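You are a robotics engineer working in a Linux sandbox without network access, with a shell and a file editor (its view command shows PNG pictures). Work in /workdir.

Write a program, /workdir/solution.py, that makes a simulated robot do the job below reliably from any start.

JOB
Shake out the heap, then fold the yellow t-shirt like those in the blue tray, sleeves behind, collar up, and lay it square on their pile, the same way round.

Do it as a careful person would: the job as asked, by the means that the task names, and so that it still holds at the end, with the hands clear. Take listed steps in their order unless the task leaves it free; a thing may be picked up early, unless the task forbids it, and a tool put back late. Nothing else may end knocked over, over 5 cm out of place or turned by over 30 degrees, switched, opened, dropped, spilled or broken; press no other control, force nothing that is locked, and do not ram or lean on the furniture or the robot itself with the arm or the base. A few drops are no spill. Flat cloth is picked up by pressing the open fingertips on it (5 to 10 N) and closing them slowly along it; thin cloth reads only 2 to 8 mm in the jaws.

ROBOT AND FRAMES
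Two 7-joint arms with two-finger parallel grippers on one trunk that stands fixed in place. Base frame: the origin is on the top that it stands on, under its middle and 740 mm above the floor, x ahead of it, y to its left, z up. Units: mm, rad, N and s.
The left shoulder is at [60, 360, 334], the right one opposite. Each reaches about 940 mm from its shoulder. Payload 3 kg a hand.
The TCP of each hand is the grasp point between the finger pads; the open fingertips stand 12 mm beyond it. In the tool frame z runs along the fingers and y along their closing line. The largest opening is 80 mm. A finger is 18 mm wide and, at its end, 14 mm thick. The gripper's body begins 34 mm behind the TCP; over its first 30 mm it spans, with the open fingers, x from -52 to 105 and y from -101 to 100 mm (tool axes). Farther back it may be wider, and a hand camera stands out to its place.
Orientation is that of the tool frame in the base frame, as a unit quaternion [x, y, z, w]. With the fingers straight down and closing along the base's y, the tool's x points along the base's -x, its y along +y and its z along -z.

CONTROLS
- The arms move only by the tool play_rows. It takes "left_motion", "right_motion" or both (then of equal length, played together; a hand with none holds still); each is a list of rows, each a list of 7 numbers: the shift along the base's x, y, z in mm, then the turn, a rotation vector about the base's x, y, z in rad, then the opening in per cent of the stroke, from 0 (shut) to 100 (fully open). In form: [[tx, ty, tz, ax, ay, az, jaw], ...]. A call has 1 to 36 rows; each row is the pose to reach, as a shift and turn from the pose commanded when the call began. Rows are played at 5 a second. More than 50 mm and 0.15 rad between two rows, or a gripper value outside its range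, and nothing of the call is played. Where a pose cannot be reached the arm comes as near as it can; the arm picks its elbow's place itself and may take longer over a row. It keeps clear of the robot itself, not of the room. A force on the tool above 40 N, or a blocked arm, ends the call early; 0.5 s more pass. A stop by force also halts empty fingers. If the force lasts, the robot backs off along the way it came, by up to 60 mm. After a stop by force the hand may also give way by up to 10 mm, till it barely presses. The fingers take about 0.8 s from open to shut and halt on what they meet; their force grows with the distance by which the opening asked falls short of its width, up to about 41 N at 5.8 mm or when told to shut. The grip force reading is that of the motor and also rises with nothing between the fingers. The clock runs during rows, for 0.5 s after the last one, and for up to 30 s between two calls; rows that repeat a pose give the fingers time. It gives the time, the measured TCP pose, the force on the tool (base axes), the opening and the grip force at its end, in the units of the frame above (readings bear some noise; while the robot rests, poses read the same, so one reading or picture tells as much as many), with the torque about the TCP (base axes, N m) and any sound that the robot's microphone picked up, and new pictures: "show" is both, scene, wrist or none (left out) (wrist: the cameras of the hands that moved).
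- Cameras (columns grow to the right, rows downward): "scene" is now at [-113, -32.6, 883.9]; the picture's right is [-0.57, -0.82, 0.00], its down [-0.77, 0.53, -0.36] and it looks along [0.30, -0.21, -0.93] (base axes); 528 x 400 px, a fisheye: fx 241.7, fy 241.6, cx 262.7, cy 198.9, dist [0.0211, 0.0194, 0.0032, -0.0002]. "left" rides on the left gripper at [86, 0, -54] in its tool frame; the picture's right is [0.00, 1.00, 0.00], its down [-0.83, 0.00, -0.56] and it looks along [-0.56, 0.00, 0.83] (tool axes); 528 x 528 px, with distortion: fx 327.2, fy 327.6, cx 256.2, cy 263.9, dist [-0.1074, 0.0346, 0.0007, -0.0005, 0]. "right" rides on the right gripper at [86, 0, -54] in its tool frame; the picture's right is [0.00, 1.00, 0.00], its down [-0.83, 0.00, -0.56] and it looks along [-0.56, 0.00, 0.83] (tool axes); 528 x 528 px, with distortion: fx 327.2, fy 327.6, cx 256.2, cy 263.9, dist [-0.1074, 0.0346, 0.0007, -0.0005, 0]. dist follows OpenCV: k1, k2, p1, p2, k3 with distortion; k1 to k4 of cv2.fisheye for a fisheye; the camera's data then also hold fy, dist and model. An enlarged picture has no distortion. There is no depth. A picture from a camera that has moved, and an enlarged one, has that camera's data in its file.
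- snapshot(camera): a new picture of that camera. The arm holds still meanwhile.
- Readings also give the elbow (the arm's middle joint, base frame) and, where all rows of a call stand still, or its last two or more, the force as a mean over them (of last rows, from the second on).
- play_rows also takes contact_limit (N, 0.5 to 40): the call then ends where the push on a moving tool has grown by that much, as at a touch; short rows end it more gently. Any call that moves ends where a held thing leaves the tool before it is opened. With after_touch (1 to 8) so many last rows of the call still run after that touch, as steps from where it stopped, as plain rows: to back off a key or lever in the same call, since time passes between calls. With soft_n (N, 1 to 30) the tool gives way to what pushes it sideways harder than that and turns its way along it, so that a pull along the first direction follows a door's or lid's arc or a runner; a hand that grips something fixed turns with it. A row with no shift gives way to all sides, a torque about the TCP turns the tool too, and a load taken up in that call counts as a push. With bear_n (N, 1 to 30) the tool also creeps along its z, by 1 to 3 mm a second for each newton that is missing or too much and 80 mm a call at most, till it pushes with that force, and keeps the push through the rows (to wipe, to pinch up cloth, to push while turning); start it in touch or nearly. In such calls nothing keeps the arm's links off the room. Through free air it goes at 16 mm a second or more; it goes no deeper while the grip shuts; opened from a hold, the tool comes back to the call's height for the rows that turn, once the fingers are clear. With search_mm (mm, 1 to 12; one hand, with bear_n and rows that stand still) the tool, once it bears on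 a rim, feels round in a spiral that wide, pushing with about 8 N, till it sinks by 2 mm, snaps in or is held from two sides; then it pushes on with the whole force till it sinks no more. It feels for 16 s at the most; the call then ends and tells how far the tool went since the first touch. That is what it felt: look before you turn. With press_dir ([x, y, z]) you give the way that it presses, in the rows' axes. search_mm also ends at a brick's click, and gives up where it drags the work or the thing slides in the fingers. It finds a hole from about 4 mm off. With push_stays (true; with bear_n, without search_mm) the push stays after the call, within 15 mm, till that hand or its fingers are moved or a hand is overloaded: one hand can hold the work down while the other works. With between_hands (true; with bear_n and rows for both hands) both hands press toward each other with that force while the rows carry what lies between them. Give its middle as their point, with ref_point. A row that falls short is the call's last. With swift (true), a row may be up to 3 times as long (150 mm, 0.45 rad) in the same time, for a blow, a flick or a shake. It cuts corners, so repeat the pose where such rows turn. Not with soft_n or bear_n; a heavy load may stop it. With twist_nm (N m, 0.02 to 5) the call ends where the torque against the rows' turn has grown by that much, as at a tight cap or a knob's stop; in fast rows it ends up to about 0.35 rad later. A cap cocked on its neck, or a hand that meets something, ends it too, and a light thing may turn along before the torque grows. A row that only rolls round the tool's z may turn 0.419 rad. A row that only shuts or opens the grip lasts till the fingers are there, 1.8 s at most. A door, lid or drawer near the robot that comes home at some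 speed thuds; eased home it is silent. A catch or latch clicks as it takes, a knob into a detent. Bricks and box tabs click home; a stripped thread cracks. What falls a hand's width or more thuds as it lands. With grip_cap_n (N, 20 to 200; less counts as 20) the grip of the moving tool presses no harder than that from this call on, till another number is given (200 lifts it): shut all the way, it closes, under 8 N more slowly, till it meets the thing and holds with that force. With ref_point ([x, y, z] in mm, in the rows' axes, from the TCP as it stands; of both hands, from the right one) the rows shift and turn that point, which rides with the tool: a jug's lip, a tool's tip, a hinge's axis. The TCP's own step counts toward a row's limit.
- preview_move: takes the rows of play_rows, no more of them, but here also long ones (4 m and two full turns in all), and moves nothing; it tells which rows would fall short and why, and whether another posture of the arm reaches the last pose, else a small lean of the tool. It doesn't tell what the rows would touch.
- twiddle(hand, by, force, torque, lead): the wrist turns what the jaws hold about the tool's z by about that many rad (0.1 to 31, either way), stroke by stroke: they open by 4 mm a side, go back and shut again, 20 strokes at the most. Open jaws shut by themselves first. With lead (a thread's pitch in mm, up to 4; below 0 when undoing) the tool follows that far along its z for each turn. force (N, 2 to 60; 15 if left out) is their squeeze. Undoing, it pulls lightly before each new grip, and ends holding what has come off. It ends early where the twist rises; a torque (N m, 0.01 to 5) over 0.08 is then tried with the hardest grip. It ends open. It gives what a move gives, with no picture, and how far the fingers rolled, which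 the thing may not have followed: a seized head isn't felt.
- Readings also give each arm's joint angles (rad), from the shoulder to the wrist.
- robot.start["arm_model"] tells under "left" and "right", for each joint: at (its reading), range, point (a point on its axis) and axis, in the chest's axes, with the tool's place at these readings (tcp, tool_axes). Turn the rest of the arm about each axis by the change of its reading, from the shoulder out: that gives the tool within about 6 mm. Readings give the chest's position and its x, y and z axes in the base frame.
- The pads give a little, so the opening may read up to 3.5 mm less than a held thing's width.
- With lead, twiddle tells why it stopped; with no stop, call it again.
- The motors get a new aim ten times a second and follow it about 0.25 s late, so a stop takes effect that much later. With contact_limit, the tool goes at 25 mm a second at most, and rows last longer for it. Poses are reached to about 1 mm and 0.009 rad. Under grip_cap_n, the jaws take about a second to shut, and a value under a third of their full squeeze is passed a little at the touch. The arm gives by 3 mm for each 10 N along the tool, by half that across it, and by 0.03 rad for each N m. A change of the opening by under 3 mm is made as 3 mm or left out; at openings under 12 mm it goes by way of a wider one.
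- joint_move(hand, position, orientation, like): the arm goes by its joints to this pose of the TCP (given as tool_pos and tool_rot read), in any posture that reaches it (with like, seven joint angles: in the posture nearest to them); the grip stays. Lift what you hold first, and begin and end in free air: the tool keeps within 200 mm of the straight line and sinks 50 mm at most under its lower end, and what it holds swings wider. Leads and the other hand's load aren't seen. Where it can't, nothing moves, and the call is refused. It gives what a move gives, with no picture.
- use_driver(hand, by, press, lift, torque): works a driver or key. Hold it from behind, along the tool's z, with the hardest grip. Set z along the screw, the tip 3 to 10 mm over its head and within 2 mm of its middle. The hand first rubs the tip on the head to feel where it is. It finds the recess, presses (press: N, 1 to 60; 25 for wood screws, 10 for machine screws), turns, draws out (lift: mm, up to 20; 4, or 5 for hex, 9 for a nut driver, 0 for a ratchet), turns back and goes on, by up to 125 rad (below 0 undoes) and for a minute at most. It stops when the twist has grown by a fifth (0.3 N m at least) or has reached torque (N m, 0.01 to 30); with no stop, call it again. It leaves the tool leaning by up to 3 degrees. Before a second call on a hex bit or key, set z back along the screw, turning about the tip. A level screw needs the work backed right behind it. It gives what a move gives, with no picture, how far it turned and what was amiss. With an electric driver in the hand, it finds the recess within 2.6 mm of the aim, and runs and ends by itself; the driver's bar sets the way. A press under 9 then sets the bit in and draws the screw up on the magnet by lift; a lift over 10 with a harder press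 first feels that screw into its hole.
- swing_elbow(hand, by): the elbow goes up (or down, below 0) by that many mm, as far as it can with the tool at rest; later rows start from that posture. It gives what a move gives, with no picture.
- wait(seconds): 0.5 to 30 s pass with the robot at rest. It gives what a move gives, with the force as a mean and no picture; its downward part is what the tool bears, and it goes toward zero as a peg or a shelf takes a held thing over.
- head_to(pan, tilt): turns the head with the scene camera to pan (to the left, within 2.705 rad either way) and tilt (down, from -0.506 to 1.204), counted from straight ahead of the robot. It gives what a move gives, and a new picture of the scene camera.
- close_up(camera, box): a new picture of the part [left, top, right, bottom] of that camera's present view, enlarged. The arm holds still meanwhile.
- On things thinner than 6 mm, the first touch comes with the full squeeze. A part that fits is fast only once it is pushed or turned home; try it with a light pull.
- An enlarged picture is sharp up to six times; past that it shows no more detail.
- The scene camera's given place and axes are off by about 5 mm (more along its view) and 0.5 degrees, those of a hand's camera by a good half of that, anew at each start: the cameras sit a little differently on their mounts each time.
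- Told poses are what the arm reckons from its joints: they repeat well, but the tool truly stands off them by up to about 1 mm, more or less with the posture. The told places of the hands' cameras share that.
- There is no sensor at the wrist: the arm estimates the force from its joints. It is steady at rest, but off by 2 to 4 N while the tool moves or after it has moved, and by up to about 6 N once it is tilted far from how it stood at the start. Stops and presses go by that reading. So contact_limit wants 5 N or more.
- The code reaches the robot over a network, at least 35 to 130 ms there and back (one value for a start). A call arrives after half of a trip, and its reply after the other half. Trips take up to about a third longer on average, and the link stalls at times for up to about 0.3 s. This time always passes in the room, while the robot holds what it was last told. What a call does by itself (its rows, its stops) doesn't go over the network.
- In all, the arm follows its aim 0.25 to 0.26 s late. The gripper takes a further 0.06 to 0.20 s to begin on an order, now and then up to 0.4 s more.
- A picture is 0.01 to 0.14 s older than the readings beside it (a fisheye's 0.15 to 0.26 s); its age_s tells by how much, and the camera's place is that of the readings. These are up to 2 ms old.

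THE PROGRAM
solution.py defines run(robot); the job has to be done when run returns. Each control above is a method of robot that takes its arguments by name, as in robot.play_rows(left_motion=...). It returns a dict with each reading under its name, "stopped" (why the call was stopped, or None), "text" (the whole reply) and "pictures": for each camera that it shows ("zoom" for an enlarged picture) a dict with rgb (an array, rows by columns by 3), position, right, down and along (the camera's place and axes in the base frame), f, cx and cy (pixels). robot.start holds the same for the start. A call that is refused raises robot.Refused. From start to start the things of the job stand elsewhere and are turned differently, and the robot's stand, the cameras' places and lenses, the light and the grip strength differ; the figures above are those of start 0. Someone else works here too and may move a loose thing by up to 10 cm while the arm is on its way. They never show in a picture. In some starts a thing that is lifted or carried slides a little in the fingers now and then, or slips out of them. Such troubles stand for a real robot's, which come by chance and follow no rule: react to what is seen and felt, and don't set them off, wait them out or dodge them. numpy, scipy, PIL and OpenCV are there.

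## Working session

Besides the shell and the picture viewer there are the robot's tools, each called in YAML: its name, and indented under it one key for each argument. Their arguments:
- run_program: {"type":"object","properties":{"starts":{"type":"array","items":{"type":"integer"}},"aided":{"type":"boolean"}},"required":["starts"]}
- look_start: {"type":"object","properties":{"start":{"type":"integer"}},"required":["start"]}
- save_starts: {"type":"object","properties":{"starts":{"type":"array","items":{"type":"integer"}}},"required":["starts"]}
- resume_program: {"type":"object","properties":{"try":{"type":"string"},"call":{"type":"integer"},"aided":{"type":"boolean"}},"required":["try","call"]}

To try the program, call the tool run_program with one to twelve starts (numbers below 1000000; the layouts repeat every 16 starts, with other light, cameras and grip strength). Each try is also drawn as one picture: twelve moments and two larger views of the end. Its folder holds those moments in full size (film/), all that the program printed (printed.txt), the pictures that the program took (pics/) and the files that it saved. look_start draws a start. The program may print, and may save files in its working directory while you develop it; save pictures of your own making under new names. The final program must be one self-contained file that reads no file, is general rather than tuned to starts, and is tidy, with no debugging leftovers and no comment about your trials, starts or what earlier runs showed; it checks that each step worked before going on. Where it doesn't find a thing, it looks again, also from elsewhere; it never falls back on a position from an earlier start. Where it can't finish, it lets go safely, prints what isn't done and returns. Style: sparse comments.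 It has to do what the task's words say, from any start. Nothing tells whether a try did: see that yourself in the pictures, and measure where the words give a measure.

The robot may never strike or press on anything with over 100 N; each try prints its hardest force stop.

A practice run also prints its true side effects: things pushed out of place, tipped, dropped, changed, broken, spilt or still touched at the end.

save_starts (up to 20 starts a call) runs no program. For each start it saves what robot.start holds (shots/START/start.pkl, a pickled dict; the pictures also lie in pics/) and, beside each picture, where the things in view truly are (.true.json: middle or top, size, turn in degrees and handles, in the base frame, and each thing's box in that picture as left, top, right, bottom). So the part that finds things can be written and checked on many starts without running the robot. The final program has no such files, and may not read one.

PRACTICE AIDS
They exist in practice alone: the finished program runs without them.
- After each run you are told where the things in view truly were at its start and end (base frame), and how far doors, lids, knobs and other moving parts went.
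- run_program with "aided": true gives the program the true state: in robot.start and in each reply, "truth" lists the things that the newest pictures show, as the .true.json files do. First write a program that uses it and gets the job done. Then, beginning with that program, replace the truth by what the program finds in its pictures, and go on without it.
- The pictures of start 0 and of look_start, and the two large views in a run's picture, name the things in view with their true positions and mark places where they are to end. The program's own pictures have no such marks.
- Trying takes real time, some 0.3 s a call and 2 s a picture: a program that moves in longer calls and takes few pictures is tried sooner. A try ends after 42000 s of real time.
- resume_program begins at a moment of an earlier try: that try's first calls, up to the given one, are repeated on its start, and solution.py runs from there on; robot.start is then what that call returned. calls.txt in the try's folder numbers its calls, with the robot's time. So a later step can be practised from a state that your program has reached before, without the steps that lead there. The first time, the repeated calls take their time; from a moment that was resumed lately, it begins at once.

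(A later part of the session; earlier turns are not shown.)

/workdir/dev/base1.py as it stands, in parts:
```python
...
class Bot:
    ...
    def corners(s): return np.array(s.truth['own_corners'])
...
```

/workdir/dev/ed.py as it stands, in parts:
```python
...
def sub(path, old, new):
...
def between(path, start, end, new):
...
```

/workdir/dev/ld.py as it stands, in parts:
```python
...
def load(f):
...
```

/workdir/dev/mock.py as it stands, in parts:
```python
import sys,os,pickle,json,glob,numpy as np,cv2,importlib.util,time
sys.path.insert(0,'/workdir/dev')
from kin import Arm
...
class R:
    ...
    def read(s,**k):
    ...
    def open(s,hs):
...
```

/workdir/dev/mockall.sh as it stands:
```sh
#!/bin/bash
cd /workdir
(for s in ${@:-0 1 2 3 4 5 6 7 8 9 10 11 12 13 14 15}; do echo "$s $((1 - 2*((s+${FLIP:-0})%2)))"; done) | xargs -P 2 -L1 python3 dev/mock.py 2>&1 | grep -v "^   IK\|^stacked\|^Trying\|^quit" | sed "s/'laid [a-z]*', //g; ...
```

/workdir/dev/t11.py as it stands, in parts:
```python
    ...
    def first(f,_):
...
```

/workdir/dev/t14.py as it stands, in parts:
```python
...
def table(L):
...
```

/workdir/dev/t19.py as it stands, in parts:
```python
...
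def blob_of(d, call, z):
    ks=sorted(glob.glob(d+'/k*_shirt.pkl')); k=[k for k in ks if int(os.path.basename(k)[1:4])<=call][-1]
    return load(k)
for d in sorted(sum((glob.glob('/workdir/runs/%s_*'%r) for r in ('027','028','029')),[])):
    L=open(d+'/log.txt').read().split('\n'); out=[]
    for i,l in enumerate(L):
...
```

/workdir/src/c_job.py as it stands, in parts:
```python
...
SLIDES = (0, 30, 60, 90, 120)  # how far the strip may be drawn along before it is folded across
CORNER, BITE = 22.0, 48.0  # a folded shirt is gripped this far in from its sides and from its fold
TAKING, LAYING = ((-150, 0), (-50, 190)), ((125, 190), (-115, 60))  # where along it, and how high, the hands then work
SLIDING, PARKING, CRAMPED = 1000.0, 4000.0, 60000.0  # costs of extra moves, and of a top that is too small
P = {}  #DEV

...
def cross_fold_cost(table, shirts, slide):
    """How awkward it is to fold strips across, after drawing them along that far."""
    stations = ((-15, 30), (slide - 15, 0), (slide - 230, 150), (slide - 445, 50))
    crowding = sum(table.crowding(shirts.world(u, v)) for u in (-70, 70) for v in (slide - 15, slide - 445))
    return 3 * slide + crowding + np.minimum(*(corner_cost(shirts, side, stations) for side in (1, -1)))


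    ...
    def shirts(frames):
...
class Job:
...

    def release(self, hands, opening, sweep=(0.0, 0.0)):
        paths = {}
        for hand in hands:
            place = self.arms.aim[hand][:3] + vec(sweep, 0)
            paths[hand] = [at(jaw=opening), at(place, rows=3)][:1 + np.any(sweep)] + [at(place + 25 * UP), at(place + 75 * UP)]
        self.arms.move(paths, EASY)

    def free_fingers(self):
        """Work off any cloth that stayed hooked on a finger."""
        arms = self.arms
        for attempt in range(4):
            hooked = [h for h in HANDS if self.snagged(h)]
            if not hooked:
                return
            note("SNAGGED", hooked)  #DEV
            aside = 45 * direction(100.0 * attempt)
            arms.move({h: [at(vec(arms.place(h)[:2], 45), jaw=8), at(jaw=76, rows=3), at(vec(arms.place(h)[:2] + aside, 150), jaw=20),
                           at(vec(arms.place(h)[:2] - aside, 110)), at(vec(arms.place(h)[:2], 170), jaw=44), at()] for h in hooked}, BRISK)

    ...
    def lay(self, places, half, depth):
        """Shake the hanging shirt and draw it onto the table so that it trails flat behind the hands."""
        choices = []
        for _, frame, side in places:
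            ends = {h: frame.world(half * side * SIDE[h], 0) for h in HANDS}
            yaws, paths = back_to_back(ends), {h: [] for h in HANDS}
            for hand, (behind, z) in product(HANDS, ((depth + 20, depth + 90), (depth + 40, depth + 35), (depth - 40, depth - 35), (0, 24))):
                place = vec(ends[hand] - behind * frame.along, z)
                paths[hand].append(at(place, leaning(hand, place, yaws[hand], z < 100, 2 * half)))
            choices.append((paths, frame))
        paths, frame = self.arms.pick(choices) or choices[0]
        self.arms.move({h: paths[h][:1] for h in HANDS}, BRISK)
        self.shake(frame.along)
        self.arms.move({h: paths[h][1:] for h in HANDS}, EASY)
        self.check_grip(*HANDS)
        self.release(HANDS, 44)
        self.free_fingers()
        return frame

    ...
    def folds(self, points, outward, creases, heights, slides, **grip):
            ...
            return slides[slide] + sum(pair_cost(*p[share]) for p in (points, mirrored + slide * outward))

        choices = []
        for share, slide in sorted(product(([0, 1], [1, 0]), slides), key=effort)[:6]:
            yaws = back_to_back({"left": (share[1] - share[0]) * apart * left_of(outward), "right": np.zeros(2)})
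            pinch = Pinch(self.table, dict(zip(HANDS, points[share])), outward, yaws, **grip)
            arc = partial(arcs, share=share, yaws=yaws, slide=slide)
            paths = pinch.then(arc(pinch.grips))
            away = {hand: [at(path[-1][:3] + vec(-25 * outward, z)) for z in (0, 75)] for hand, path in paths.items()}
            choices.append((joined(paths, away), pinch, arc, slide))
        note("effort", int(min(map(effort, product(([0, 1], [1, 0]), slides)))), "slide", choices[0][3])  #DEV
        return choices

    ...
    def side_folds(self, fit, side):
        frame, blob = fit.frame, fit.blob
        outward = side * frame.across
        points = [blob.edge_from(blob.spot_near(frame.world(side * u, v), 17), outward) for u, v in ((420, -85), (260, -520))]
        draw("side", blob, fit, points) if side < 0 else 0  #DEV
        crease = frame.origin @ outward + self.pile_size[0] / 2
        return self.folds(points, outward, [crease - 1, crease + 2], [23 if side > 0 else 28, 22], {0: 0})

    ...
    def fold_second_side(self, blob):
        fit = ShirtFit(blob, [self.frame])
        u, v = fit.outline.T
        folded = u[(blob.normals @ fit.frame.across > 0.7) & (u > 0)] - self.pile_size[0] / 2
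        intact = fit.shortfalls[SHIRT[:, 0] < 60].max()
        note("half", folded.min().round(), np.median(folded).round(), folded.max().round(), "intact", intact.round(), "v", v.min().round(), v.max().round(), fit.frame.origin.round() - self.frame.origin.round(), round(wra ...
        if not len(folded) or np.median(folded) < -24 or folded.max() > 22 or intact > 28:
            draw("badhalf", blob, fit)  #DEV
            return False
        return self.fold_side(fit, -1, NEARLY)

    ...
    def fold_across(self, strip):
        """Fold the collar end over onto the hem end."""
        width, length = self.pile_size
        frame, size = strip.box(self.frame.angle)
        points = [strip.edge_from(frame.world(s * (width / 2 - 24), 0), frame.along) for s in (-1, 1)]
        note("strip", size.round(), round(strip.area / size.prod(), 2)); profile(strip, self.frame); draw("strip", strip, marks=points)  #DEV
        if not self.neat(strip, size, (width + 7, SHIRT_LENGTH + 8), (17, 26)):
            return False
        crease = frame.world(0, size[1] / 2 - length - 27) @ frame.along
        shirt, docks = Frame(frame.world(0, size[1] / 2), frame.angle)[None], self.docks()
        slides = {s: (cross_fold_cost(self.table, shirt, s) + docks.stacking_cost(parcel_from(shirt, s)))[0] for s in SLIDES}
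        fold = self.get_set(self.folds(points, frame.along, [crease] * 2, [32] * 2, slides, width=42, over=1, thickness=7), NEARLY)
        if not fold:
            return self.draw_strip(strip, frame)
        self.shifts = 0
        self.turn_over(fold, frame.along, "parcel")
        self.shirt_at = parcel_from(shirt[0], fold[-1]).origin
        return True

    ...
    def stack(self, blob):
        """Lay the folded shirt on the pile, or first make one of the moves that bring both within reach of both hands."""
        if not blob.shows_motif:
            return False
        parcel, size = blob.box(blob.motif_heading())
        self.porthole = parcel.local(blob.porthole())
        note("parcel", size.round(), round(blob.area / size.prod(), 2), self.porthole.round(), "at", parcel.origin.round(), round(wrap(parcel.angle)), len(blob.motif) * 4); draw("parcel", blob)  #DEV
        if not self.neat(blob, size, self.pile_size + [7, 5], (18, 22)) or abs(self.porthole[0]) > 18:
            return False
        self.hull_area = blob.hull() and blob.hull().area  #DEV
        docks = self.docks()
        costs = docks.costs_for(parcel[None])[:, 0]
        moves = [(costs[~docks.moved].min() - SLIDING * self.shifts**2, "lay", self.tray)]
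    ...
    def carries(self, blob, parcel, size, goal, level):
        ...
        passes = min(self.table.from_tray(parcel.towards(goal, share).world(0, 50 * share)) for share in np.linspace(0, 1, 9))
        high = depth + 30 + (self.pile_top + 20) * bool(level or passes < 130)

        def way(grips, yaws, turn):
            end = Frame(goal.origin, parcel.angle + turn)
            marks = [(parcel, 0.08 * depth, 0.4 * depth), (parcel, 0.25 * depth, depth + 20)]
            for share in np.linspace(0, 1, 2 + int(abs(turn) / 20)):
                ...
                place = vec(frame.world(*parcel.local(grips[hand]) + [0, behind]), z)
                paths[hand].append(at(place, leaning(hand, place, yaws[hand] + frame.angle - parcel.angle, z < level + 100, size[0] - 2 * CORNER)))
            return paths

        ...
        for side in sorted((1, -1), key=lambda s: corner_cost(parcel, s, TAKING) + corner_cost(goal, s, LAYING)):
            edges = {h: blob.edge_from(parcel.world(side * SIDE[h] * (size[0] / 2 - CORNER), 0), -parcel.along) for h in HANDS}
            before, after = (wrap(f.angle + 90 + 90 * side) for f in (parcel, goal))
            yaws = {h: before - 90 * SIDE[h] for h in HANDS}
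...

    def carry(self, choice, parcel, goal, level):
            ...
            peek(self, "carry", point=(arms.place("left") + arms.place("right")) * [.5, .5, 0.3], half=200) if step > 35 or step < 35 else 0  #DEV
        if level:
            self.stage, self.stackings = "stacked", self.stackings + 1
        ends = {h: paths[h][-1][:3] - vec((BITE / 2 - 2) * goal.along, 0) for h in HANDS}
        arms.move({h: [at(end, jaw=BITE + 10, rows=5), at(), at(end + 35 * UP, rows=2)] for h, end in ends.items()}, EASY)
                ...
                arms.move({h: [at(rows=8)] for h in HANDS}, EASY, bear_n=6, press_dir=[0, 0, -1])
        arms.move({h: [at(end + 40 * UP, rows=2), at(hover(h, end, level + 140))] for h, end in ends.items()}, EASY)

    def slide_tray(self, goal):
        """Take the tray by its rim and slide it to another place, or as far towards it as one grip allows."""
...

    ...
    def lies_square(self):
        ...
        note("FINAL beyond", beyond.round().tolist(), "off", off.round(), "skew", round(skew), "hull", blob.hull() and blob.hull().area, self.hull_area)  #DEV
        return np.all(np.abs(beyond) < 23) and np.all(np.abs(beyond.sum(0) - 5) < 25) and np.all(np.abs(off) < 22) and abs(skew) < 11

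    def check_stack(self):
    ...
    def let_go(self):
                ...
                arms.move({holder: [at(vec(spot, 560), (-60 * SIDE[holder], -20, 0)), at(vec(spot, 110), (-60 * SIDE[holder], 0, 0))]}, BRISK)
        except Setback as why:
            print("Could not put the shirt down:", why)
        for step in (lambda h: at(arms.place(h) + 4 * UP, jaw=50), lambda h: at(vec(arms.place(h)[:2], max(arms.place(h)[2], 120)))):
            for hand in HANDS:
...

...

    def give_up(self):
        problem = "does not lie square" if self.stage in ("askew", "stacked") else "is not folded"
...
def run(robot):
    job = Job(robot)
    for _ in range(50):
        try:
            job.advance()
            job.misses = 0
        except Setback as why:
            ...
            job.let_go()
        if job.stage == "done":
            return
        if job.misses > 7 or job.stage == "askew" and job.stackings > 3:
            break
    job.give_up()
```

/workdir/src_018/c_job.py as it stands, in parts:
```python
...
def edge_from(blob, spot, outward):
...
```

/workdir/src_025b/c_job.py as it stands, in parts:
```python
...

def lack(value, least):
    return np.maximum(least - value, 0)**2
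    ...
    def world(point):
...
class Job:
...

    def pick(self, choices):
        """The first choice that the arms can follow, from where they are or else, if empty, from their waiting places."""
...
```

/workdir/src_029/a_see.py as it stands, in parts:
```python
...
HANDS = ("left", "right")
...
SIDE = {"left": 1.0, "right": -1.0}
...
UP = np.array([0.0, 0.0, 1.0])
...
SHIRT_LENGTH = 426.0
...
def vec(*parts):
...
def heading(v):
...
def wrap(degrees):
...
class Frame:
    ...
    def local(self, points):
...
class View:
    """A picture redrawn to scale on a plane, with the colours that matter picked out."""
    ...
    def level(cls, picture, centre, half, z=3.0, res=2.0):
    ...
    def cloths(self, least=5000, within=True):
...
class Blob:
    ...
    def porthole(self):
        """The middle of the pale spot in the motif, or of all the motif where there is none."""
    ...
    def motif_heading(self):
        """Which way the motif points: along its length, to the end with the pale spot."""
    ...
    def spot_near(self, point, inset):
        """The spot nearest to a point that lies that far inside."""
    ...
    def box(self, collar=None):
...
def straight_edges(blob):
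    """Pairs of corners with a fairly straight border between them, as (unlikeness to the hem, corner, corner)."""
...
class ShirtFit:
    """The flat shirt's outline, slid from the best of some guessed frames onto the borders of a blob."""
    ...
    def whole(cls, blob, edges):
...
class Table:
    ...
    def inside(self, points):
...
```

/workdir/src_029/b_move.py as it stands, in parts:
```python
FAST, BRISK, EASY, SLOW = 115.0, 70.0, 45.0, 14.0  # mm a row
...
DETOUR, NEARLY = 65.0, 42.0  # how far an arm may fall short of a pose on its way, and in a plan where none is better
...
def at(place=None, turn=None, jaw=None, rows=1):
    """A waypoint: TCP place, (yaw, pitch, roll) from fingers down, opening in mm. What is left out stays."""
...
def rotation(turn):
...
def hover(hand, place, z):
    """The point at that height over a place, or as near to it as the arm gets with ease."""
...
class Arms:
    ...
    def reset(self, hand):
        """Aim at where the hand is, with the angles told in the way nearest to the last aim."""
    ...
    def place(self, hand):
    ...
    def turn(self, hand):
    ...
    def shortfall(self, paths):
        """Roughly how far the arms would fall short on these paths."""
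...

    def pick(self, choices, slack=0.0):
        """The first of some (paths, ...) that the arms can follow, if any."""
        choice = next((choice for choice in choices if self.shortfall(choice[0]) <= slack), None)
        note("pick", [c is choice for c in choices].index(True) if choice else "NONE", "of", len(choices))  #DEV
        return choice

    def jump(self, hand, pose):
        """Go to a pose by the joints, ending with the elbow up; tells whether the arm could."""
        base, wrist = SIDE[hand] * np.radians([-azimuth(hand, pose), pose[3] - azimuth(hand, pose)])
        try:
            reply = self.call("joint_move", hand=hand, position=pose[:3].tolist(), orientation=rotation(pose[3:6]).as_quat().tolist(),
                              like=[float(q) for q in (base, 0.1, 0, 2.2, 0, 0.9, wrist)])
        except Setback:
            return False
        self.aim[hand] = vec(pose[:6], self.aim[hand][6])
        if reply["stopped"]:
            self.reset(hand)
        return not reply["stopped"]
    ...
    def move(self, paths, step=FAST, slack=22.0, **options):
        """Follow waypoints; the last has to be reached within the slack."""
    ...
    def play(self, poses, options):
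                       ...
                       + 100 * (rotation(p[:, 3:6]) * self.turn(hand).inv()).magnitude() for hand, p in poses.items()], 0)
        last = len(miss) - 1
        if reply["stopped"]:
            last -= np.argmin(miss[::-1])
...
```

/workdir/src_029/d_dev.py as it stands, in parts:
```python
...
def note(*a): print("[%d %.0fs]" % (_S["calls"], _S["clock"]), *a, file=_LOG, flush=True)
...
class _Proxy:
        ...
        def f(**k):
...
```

```bash
cd /workdir; cat > dev/t20.py <<'EOF'
from ld import *
import re,json,os
def pic(d, call):
    ks=sorted(glob.glob(d+'/k*_shirt.pkl')); k=[k for k in ks if int(os.path.basename(k)[1:4])<=call][-1]
    return load(k)
def blob(d,call,c,z):
    v=S.View.level(pic(d,call),c,(400,400),z); return min(v.cloths(6000),key=lambda b:np.linalg.norm(b.centre-c))
ims=[]
for d in sorted(sum((glob.glob('/workdir/runs/%s_*'%r) for r in ('028','029')),[])):
    L=open(d+'/log.txt').read().split('\n'); out=[]; state=None; first=False
    for i,l in enumerate(L):
        if m:=re.match(r'\[(\d+) .*draw \d+ (state|strip|parcel) cent=(\[.*?\]).*own_=(\[\[.*?\]\]) neck=(\[.*?\])',l):
            c=np.array(json.loads(m[3]))[:2]; n=np.array(json.loads(m[5]))[:2]; own=np.array(json.loads(m[4]))[:,:2]
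            if m[2]=='state': state=(int(m[1]),c,n,own); continue
            if m[2]=='strip':
                b=blob(d,state[0],state[1],3); fit=S.ShirtFit.whole(b,S.straight_edges(b))
                hem=fit.frame.local(state[3][:2])[:,0].mean()
                b=blob(d,int(m[1]),c,6); f,sz=b.box(S.heading(n-c)); q=fit.frame.local(b.outline)
                top=q[np.abs(q[:,1]+70)<30,0]; low=q[np.abs(q[:,1]+370)<30,0]
                out.append('| flat n%.0f hem%.0f; strip n%.0f (fit %.0f; top %.0f..%.0f low %.0f..%.0f)'%(fit.frame.local(state[2])[0],hem,f.local(n)[0],fit.frame.local(n)[0],top.min(),top.max(),low.min(),low.max())); first=True
            elif first:
                b=blob(d,int(m[1]),c,12); first=False
                if b.shows_motif: f,sz=b.box(S.heading(n-c)); out.append('P n%.0f ph%.0f m%.0f'%(f.local(n)[0],f.local(b.porthole())[0],S.wrap(b.motif_heading()-f.angle)))
    print(d[-12:].replace('start',''),' '.join(out))
EOF
cd dev; python3 t20.py
```

```text
028_101 | flat n0 hem9; strip n-2 (fit -0; top -91..95 low -90..91) P n-9 ph3 m0
028_102 | flat n3 hem10; strip n3 (fit 3; top -99..95 low -97..85) P n-7 ph1 m1
028_105 | flat n3 hem8; strip n5 (fit 3; top -95..87 low -92..75) P n6 ph8 m-2
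028_106 | flat n3 hem9; strip n8 (fit 3; top -93..89 low -90..93) P n12 ph9 m-7
028_107 | flat n-7 hem8; strip n3 (fit 5; top -82..98 low -96..96) P n6 ph-1 m-6 | flat n-7 hem-8; strip n-9 (fit -12; top -90..90 low -82..100) P n10 ph5 m-2
028_109 | flat n1 hem13; strip n2 (fit -0; top -95..88 low -92..84) P n14 ph-1 m-5
028_110 | flat n4 hem7; strip n11 (fit 1; top -106..87 low -100..91) P n-20 ph-16 m-1
/028_95 | flat n2 hem20; strip n10 (fit -0; top -96..90 low -104..92) P n-8 ph-3 m-6
/028_96 | flat n-10 hem-3; strip n-15 (fit -6; top -79..95 low -90..92) P n10 ph6 m0
/028_97 | flat n-5 hem4; strip n-13 (fit -9; top -88..98 low -89..98) P n16 ph9 m-10
/028_98 | flat n-5 hem4; strip n-11 (fit -9; top -92..96 low -88..91) | flat n1 hem4; strip n-7 (fit -0; top -88..90 low -93..96)
/028_99 | flat n-8 hem17; strip n-11 (fit -2; top -81..93 low -95..90) P n20 ph5 m-6
029_128 | flat n-7 hem-2; strip n-15 (fit -7; top -81..97 low -79..96) P n12 ph4 m-1
029_130 | flat n-10 hem6; strip n-14 (fit -7; top -85..103 low -93..104) P n24 ph14 m-4
029_132 | flat n16 hem3; strip n19 (fit 16; top -95..86 low -99..72) P n-14 ph-8 m3
029_134 | flat n-3 hem7; strip n-2 (fit -4; top -92..95 low -106..104)
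029_136 | flat n-5 hem12; strip n-12 (fit -6; top -86..90 low -94..90) P n7 ph1 m-0
029_137 | flat n-5 hem-8; strip n-15 (fit -5; top -79..95 low -88..100) P n21 ph6 m-7
029_138 | flat n-3 hem-6; strip n-9 (fit -3; top -79..93 low -89..100) P n17 ph8 m-0
029_139 | flat n1 hem3; strip n7 (fit -3; top -97..83 low -93..93) P n1 ph-5 m-8
029_140 | flat n-6 hem2; strip n-11 (fit -7; top -88..92 low -90..94) P n3 ph-0 m1
029_142 | flat n0 hem1; strip n5 (fit -1; top -90..84 low -88..90) P n-19 ph-14 m5
029_143 | flat n3 hem8; strip n-1 (fit 1; top -90..95 low -89..101) P n15 ph8 m-6
029_146 | flat n-5 hem23; strip n1 (fit 3; top -83..99 low -87..103) P n10 ph5 m-4
```

```bash
cd /workdir; f() { n=$(grep "^\[$2 .*draw [0-9]* state" runs/$1/log.txt | sed 's/.*draw \([0-9]*\).*/\1/'); printf "runs/$1/d%02d_state.png " $n; }; python3 dev/mont.py view/m.png 5 310 $(f 029_start146 88; f 029_start146 108; f 029_start146 156; f 029_start146 179;  f 029_start136 199; f 029_start136 221; f 029_start137 143; f 029_start137 161; f 029_start132 41; f 029_start132 62; f 028_start98 260; f 028_start98 279; f 029_start143 116; f 029_start143 183; f 029_start136 91); for c in 146:9[0-9] 146:16[5-9] 136:2[01][0-9] 137:15[0-9]; do grep "^\[${c#*:} .* \(place\|face\)" runs/029_start${c%:*}/log.txt; done
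```

```text
[97 150s] face 0
[97 150s] place [(42894, 480, 40, -80), (46877, 500, 240, 50)]
[167 255s] face 0
[167 255s] place [(43155, 480, 40, -80), (47151, 500, 240, 50)]
[209 302s] face 1200
[209 302s] place [(27244, 320, 120, 140), (27396, 320, -60, -140)]
[151 210s] face 2720
[151 210s] place [(21513, 300, 0, -150), (21698, 400, 260, 130)]
```

View /workdir/view/m.png

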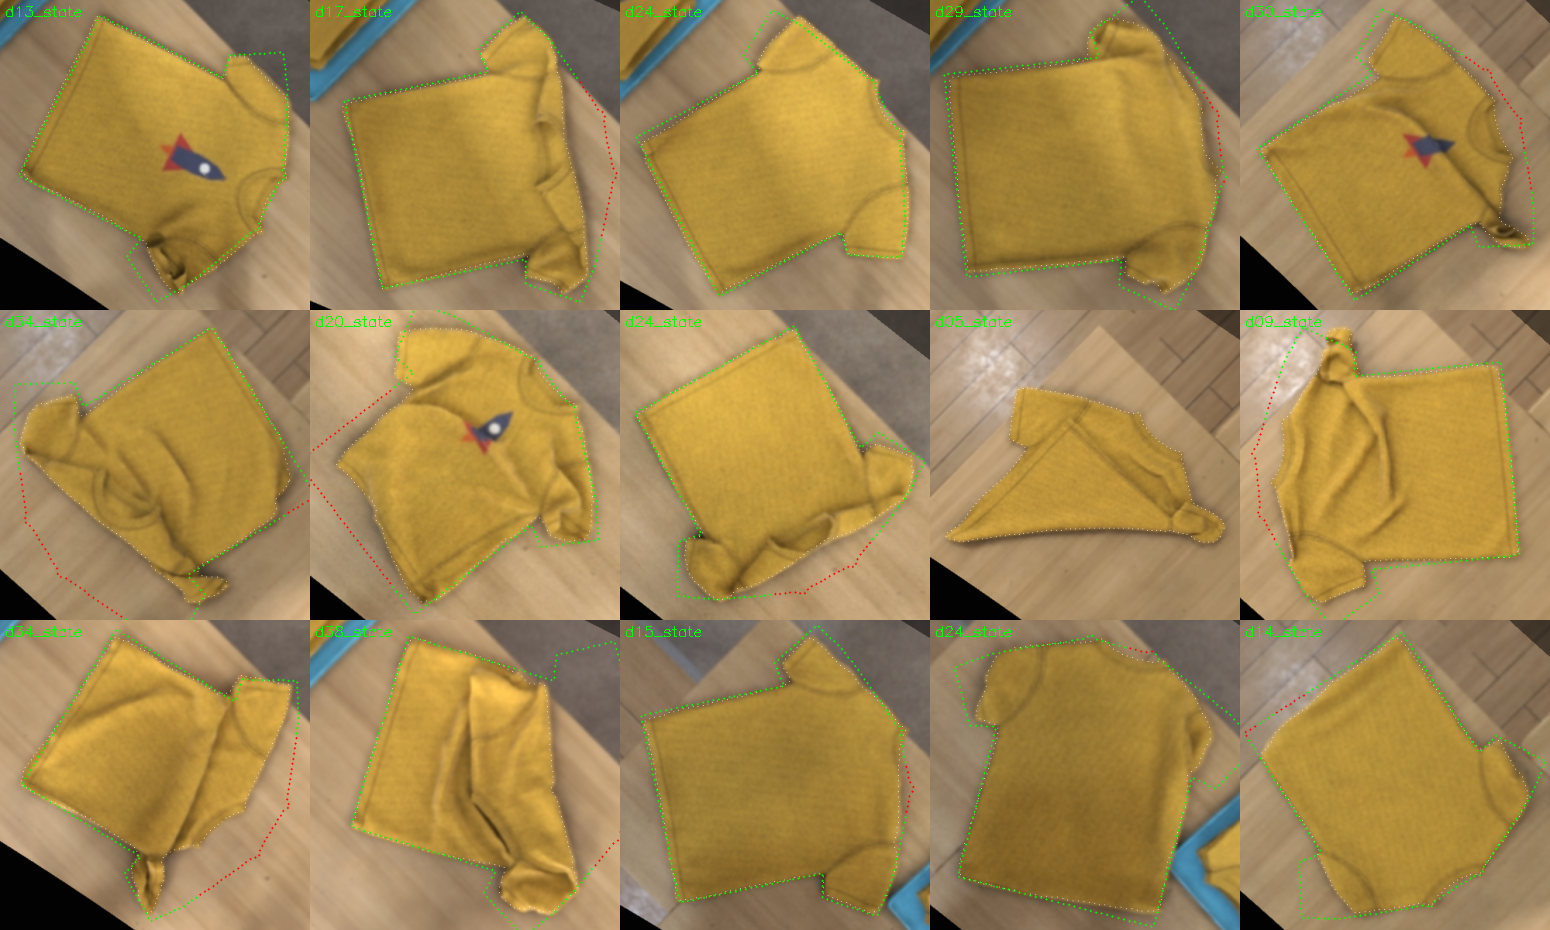

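```bash
cd /workdir; cat > /tmp/e3.py <<'EOF'
import sys; sys.path.insert(0,'/workdir/dev')
from ed import *
# creases and windows
sub(C, '[crease - 1, crease + 2]', '[crease - 4, crease]')
sub(C, '(width + 7, SHIRT_LENGTH + 8), (17, 26))', '(width + 1, SHIRT_LENGTH + 8), (20, 26))')
sub(C, 'self.pile_size + [7, 5], (18, 22))', 'self.pile_size + [3, 5], (20, 22))')
# overhang
sub(C, '''    return 3 * slide + crowding + np.minimum(''', '''    overhang = sum(10 * lack(table.inside(shirts.world(u, slide - 470)), 0) for u in (-60, 60))
    return 3 * slide + crowding + overhang + np.minimum(''')
# refusal
between(B, '        last = len(miss) - 1\n', '        if reply["stopped"]:\n            raise ForceStop', '''        last, short = len(miss) - 1, re.search(r"out of reach.*?row (\\d+)", reply["text"])
        if reply["stopped"]:
            last -= np.argmin(miss[::-1])
        elif short:
            last = min(int(short[1]), last)
        for hand, p in poses.items():
            self.aim[hand] = vec(self.place(hand), p[last, 3:]) if reply["stopped"] or short or miss[last] > 15 else p[last]
            twist = (rotation(p[last, 3:6]) * self.turn(hand).inv()).magnitude()
            if twist > (0.025 if short else 0.04) and abs(abs(p[last, 4]) - 90) > 15:
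                self.reset(hand)
''')
between(B, '    def pick(self', '    def jump(self', '''    def pick(self, choices, slack=0.0):
        """The first of some (paths, ...) that the arms can follow, or else the best within the slack."""
        least, best = slack, None
        for choice in choices:
            miss = self.shortfall(choice[0])
            if not miss:
                note("pick", [c is choice for c in choices].index(True), "of", len(choices))  #DEV
                return choice
            if miss < least:
                least, best = miss, choice
        note("pick NONE of", len(choices), least, best is not None)  #DEV
        return best

''')
sub(C, 'self.arms.pick(choices) or choices[0]', 'self.arms.pick(choices, 2 * DETOUR) or choices[0]')
# leaving
sub(B, '''def lack(value''', '''def leaving(hand, place):
    return [at(place), at(place + 20 * UP), at(hover(hand, place, place[2] + 75))]


def lack(value''')
between(C, '        paths = {}\n        for hand in hands:\n            place = self.arms.aim', '    def free_fingers', '''        rows = 3 if np.any(sweep) else 0
        self.arms.move({h: [at(jaw=opening), *leaving(h, self.arms.aim[h][:3] + vec(sweep, 0), rows)] for h in hands}, EASY)

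''')
sub(B, '''def leaving(hand, place):
    return [at(place), at(place + 20 * UP), at(hover(hand, place, place[2] + 75))]
''', '''def leaving(hand, place, sweep=None):
    """The way of an opened hand off the cloth, sweeping its fingers out of it first."""
    swept = [] if sweep is None else [at(place := place + vec(sweep, 0), rows=3)]
    return swept + [at(place + 20 * UP), at(hover(hand, place, place[2] + 75))]
''')
between(C, '    def release(self', '    def free_fingers', '''    def release(self, opening, sweep=None):
        self.arms.move({h: [at(jaw=opening), *leaving(h, self.arms.aim[h][:3], sweep)] for h in HANDS}, EASY)

''')
s = open(C).read().replace('self.release(HANDS, ', 'self.release('); open(C, 'w').write(s)
sub(C, '''{hand: [at(path[-1][:3] + vec(-25 * outward, z)) for z in (0, 75)] for hand, path in paths.items()}''',
 '''{hand: leaving(hand, path[-1][:3], -25 * outward) for hand, path in paths.items()}''')
# corner grips
sub(C, '''        high = depth + 30 + (self.pile_top + 20) * bool(level or passes < 130)
''', '''        high = depth + 30 + (self.pile_top + 20) * bool(level or passes < 130)
        u, v = parcel.local(blob.outline).T
        fold = u[v < 40 - size[1] / 2]
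        middle, half = (fold.min() + fold.max()) / 2, max(np.ptp(fold) / 2 - CORNER, 70) - 4 * self.misses
''')
sub(C, 'z < level + 100, size[0] - 2 * CORNER)', 'z < level + 100, 2 * half)')
sub(C, '''            edges = {h: blob.edge_from(parcel.world(side * SIDE[h] * (size[0] / 2 - CORNER), 0), -parcel.along) for h in HANDS}
''', '''            corners = {h: blob.spot_near(parcel.world(middle + side * SIDE[h] * half, 45 - size[1] / 2), 10) for h in HANDS}
            edges = {h: blob.edge_from(corner, -parcel.along) for h, corner in corners.items()}
''')
sub(C, 'CORNER, BITE = 22.0, 48.0', 'CORNER, BITE = 20.0, 48.0')
# pat
between(C, '''        if level:
            arms.move({h: [at(end + vec(4 * goal.along, 35), jaw=10''', '''        arms.move({h: [at(end + 40 * UP''', '''        if level:
            self.pat({h: end + vec(4 * goal.along, 0) for h, end in ends.items()})
''')
sub(C, '''    def slide_tray(self, goal):''', '''    def pat(self, spots):
        """Press out the kinks that the fingers left in the fold."""
        with suppress(Setback):
            self.arms.move({h: [at(spot + 35 * UP, jaw=10, rows=3), at(spot, rows=3)] for h, spot in spots.items()}, EASY)
            self.arms.move({h: [at(spot - 14 * UP, rows=3), at(rows=3)] for h, spot in spots.items()}, SLOW, contact_limit=9)
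        note("pat", [(self.arms.place(h)[2], self.arms.state[h + "_ft_force"][2]) for h in HANDS])  #DEV

    def slide_tray(self, goal):''')
# final check, time
sub(C, '''        return np.all(np.abs(beyond) < 23) and np.all(np.abs(beyond.sum(0) - 5) < 25) and np.all(np.abs(off) < 22) and abs(skew) < 11
''', '''        edges = np.all(np.abs(beyond) < 18 + 2 * self.stackings) and np.all(np.abs(beyond.sum(0) - 3) < 25)
        return edges and np.all(np.abs(off) < 22) and abs(skew) < 11
''')
between(C, '    for _ in range(50):', '        try:\n            job.advance', '''    while job.stage != "done" and job.misses < 8 and job.time_left() > (400 if job.stage == "askew" else 0):
''')
between(C, '''        if job.stage == "done":
            return
''', '    job.give_up()', '''    if job.stage != "done":
    ''')
sub(C, '''        except Setback as why:
            print("Trying again:", why)
''', '''        except (Setback, ValueError) as why:
            print("Trying again:", why)
            isinstance(why, ValueError) and note(traceback.format_exc())  #DEV
''')
sub(C, '''    def give_up(self):''', '''    def time_left(self):
        return TIME_LIMIT - self.arms.state["clock"]

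    def give_up(self):''')
sub(C, '''P = {}  #DEV''', '''TIME_LIMIT = 1200.0
P = {}  #DEV''')
sub(C, '''        u, v = fit.outline.T
        folded = u[(blob''', '''        u = fit.outline[:, 0]
        v = fit.outline[:, 1]  #DEV
        folded = u[(blob''')
EOF
python3 /tmp/e3.py && dev/build.sh && tail -22 src/c_job.py && dev/mockall.sh
```

```text
1894 solution.py
        try:
            if self.home and not alike(self.tray, self.home, 14):
                self.bring_tray(self.home)
        except Setback as why:
            print("Not done: the tray is not back in its place;", why)
        self.let_go()


def run(robot):
    job = Job(robot)
    while job.stage != "done" and job.misses < 8 and job.time_left() > (400 if job.stage == "askew" else 0):
        try:
            job.advance()
            job.misses = 0
        except (Setback, ValueError) as why:
            print("Trying again:", why)
            isinstance(why, ValueError) and note(traceback.format_exc())  #DEV
            note("SETBACK", why); setback_hook(job)  #DEV
            job.misses += 1
            job.let_go()
    if job.stage != "done":
        job.give_up()
== 1 -1 t=242 [set NONE of 0 least inf slack 00, park [440 50] -95, slide [ 500 -220] 17, lay [ 500 -219] 17, END]
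== 0 1 t=268 [set NONE of 0 least inf slack 00, park [500 170] -20, slide [ 440 -130] 92, lay [ 439 -129] 92, END]
== 2 1 t=208 [set NONE of 0 least inf slack 00, slide [590 260] 152, lay [590 260] 152, END]
== 3 -1 t=251 [set NONE of 0 least inf slack 00, SETBACK the hands would meet, park [380 110] -110, slide [ 440 -160] 31, lay [ 439 -160] 31, END]
== 5 -1 t=201 [set NONE of 0 least inf slack 00, slide [560 320] 152, lay [560 320] 152, END]
== 4 1 t=232 [set NONE of 0 least inf slack 00, park [440 110] 15, slide [ 440 -160] 29, lay [ 440 -160] 29, END]
== 7 -1 t=205 [set NONE of 0 least inf slack 00, slide [560 260] 166, lay [561 261] 166, END]
== 6 1 t=209 [set NONE of 0 least inf slack 00, slide [650 260] 137, lay [650 260] 137, END]
== 9 -1 t=195 [set NONE of 0 least inf slack 00, slide [650 260] 137, lay [650 260] 137, END]
== 8 1 t=226 [set NONE of 0 least inf slack 00, park [560 110] 135, slide [ 410 -100] 124, lay [ 412 -100] 124, END]
== 10 1 t=238 [set NONE of 0 least inf slack 00, park [440 50] 90, slide [620 290] 138, lay [620 291] 138, END]
== 11 -1 t=248 [set NONE of 0 least inf slack 00, SETBACK the hands would meet, park [380 110] -110, slide [ 440 -160] 31, lay [ 440 -160] 31, END]
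== 12 1 t=228 [set NONE of 0 least inf slack 00, park [560 80] 135, slide [ 380 -100] 122, lay [ 382 -100] 122, END]
== 13 -1 t=193 [set NONE of 0 least inf slack 00, slide [590 290] 149, lay [590 291] 149, END]
== 15 -1 t=269 [set NONE of 0 least inf slack 00, park [590 110] 125, slide [ 440 -100] 117, lay [ 439 -100] 117, END]
== 14 1 t=239 [set NONE of 0 least inf slack 00, park [440 50] 90, slide [620 290] 138, lay [620 291] 138, END]
```

```bash
cd /workdir; wc -l src/*.py solution.py; cat src/e_var.py; grep -n "def " src/b_move.py src/c_job.py
```

```text
   416 src/a_see.py
   331 src/b_move.py
  1055 src/c_job.py
    90 src/d_dev.py
     2 src/e_var.py
     7 src/e_var_base.py
  1894 solution.py
  3795 total
LIMITS = dict(setbacks=6, rejects=3, clock=760, real=11500, finals=1)
VARIANTS = {}
src/b_move.py:13:def at(place=None, turn=None, jaw=None, rows=1):
src/b_move.py:19:def rotation(turn):
src/b_move.py:23:def drop_to_tips(turn, opening):
src/b_move.py:29:def tilted(turn, towards, degrees):
src/b_move.py:34:def balls(poses):
src/b_move.py:38:def radius(hand, place):
src/b_move.py:42:def azimuth(hand, place):
src/b_move.py:46:def easy_yaw(hand, place):
src/b_move.py:51:def wrist_strain(hand, place, lean):
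src/b_move.py:64:def leaning(hand, place, yaw, level=False, apart=np.inf):
src/b_move.py:77:def hover(hand, place, z):
src/b_move.py:83:def leaving(hand, place, sweep=None):
src/b_move.py:89:def lack(value, least):
src/b_move.py:93:def reach_cost(hand, place, z=0.0):
src/b_move.py:102:def pair_cost(left, right, z=0.0):
src/b_move.py:115:def back_to_back(places):
src/b_move.py:121:def joined(*parts):
src/b_move.py:128:    def __init__(self, table, edges, outward, yaws, width=36, over=3, tilt=4, thickness=4):
src/b_move.py:143:    def then(self, *paths):
src/b_move.py:152:    def __init__(self, robot):
src/b_move.py:158:    def reset(self, hand):
src/b_move.py:165:    def place(self, hand):
src/b_move.py:168:    def turn(self, hand):
src/b_move.py:171:    def gap(self, hand):
src/b_move.py:174:    def holds(self, hand):
src/b_move.py:177:    def call(self, name, **arguments):
src/b_move.py:186:    def picture(self, camera):
src/b_move.py:190:    def enlarged(self, scene, point, half):
src/b_move.py:199:    def plan(self, paths, step):
src/b_move.py:219:    def rows(self, poses):
src/b_move.py:224:    def hand_gap(self, poses):
src/b_move.py:229:    def shortfall(self, paths):
src/b_move.py:244:    def pick(self, choices, slack=0.0):
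src/b_move.py:257:    def jump(self, hand, pose):
src/b_move.py:270:    def untwist(self, drift=0.35):
src/b_move.py:276:    def travel(self, poses):
src/b_move.py:287:    def move(self, paths, step=FAST, slack=22.0, **options):
src/b_move.py:306:    def move_in_turn(self, paths, step):
src/b_move.py:313:    def play(self, poses, options):
src/c_job.py:15:def lattice(first, turns, step):
src/c_job.py:21:def two_hand_cost(poses):
src/c_job.py:26:def corner_cost(frame, side, stations):
src/c_job.py:31:def unlike_best(frames, cost, count):
src/c_job.py:41:def rank_places(table, outline, half, drag, way, *later):
src/c_job.py:65:def next_grip_cost(table, *pairs):
src/c_job.py:67:    def cost(frames, sides):
src/c_job.py:73:def side_fold_cost(table, shirts):
src/c_job.py:82:def cross_fold_cost(table, shirts, slide):
src/c_job.py:90:def parcel_from(shirts, slide):
src/c_job.py:94:def folding_places(table, half, held_at, way, docks=None):
src/c_job.py:103:    def shirts(frames):
src/c_job.py:106:    def folding(frames, _):
src/c_job.py:109:    def stacking(frames, _):
src/c_job.py:116:def rim_grips(tray, size, goal):
src/c_job.py:130:def border(parcels):
src/c_job.py:134:def slide_cost(table, tray, size, goals):
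src/c_job.py:146:    def __init__(self, table, tray, size):
src/c_job.py:158:    def costs_for(self, parcels):
src/c_job.py:168:    def stacking_cost(self, parcels):
src/c_job.py:174:def parking_places(table, docks, parcel):
src/c_job.py:185:def way_aside(table, tray, size):
src/c_job.py:195:def alike(frame, other, slack):
src/c_job.py:199:def share_out(a, b):
src/c_job.py:204:def stretched(half):
src/c_job.py:209:def crossing(rays):
src/c_job.py:215:def ray_to(picture, point):
src/c_job.py:221:    def __init__(self, robot):
src/c_job.py:233:    def waiting(self, hand):
src/c_job.py:236:    def stand_by(self):
src/c_job.py:239:    def go_to_start(self, paths, afresh):
src/c_job.py:251:    def get_set(self, choices, slack=0.0):
src/c_job.py:264:    def look_down(self, centre, height, hands=HANDS, back=60.0):
src/c_job.py:278:    def overview(self, attempt=0):
src/c_job.py:285:    def top_view(self):
src/c_job.py:288:    def survey(self):
src/c_job.py:307:    def pile_in(self, picture, centre):
src/c_job.py:312:    def see_pile(self, centre):
src/c_job.py:322:    def seek_pile(self):
src/c_job.py:333:    def motif_height(self, pile):
src/c_job.py:345:    def note_pile(self, blob):
src/c_job.py:352:    def place_tray(self, tray):
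src/c_job.py:358:    def follow_tray(self):
src/c_job.py:367:    def loose_cloths(self, view):
src/c_job.py:371:    def spot_shirt(self, scene):
src/c_job.py:375:    def see_shirt(self, height=620.0, z=3.0):
src/c_job.py:396:    def snagged(self, hand):
src/c_job.py:407:    def pinch(self, pinch):
src/c_job.py:429:    def check_grip(self, *hands):
src/c_job.py:434:    def release(self, opening, sweep=None):
src/c_job.py:437:    def free_fingers(self):
src/c_job.py:449:    def free_yaws(self, hand, place, yaws):
src/c_job.py:461:    def take_up(self, blob, attempt):
src/c_job.py:485:    def top_grip(self, place, opening):
src/c_job.py:494:    def press_up(self, place, depth):
src/c_job.py:506:    def hang_up(self, holder, first=()):
src/c_job.py:514:    def sight_tip(self, catcher, near):
src/c_job.py:528:    def catch_tip(self, holder):
src/c_job.py:549:    def hand_over(self, holder, length):
src/c_job.py:558:    def shake_out(self, holder):
src/c_job.py:578:    def hold_out(self, paths):
src/c_job.py:582:    def shake(self, along):
src/c_job.py:589:    def lay(self, places, half, depth):
src/c_job.py:608:    def edge_grips(self, blob, part, points):
src/c_job.py:618:        def lift(grips, share):
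src/c_job.py:628:    def spread(self, half, held_at):
src/c_job.py:638:    def lay_by(self, part, pinch, lift):
src/c_job.py:649:    def open_up(self, blob):
src/c_job.py:683:    def awkwardness(self, a, b):
src/c_job.py:690:    def folds(self, points, outward, creases, heights, slides, **grip):
src/c_job.py:698:        def arcs(grips, share, yaws, slide):
src/c_job.py:710:        def effort(choice):
src/c_job.py:725:    def turn_over(self, fold, outward, stage):
src/c_job.py:733:    def side_folds(self, fit, side):
src/c_job.py:741:    def fold_side(self, fit, side, slack):
src/c_job.py:749:    def fold_second_side(self, blob):
src/c_job.py:761:    def neat(self, blob, size, wanted, slack):
src/c_job.py:766:    def fold_across(self, strip):
src/c_job.py:785:    def draw_strip(self, strip, frame):
src/c_job.py:804:    def stack(self, blob):
src/c_job.py:840:    def docks(self):
src/c_job.py:843:    def carries(self, blob, parcel, size, goal, level):
src/c_job.py:852:        def way(grips, yaws, turn):
src/c_job.py:877:    def carry(self, choice, parcel, goal, level):
src/c_job.py:895:    def pat(self, spots):
src/c_job.py:902:    def slide_tray(self, goal):
src/c_job.py:929:    def bring_tray(self, goal):
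src/c_job.py:939:    def make_room(self):
src/c_job.py:952:    def lies_square(self):
src/c_job.py:969:    def check_stack(self):
src/c_job.py:980:    def take_off(self):
src/c_job.py:987:    def let_go(self):
src/c_job.py:1008:    def advance(self):
src/c_job.py:1028:    def time_left(self):
src/c_job.py:1031:    def give_up(self):
src/c_job.py:1042:def run(robot):
```

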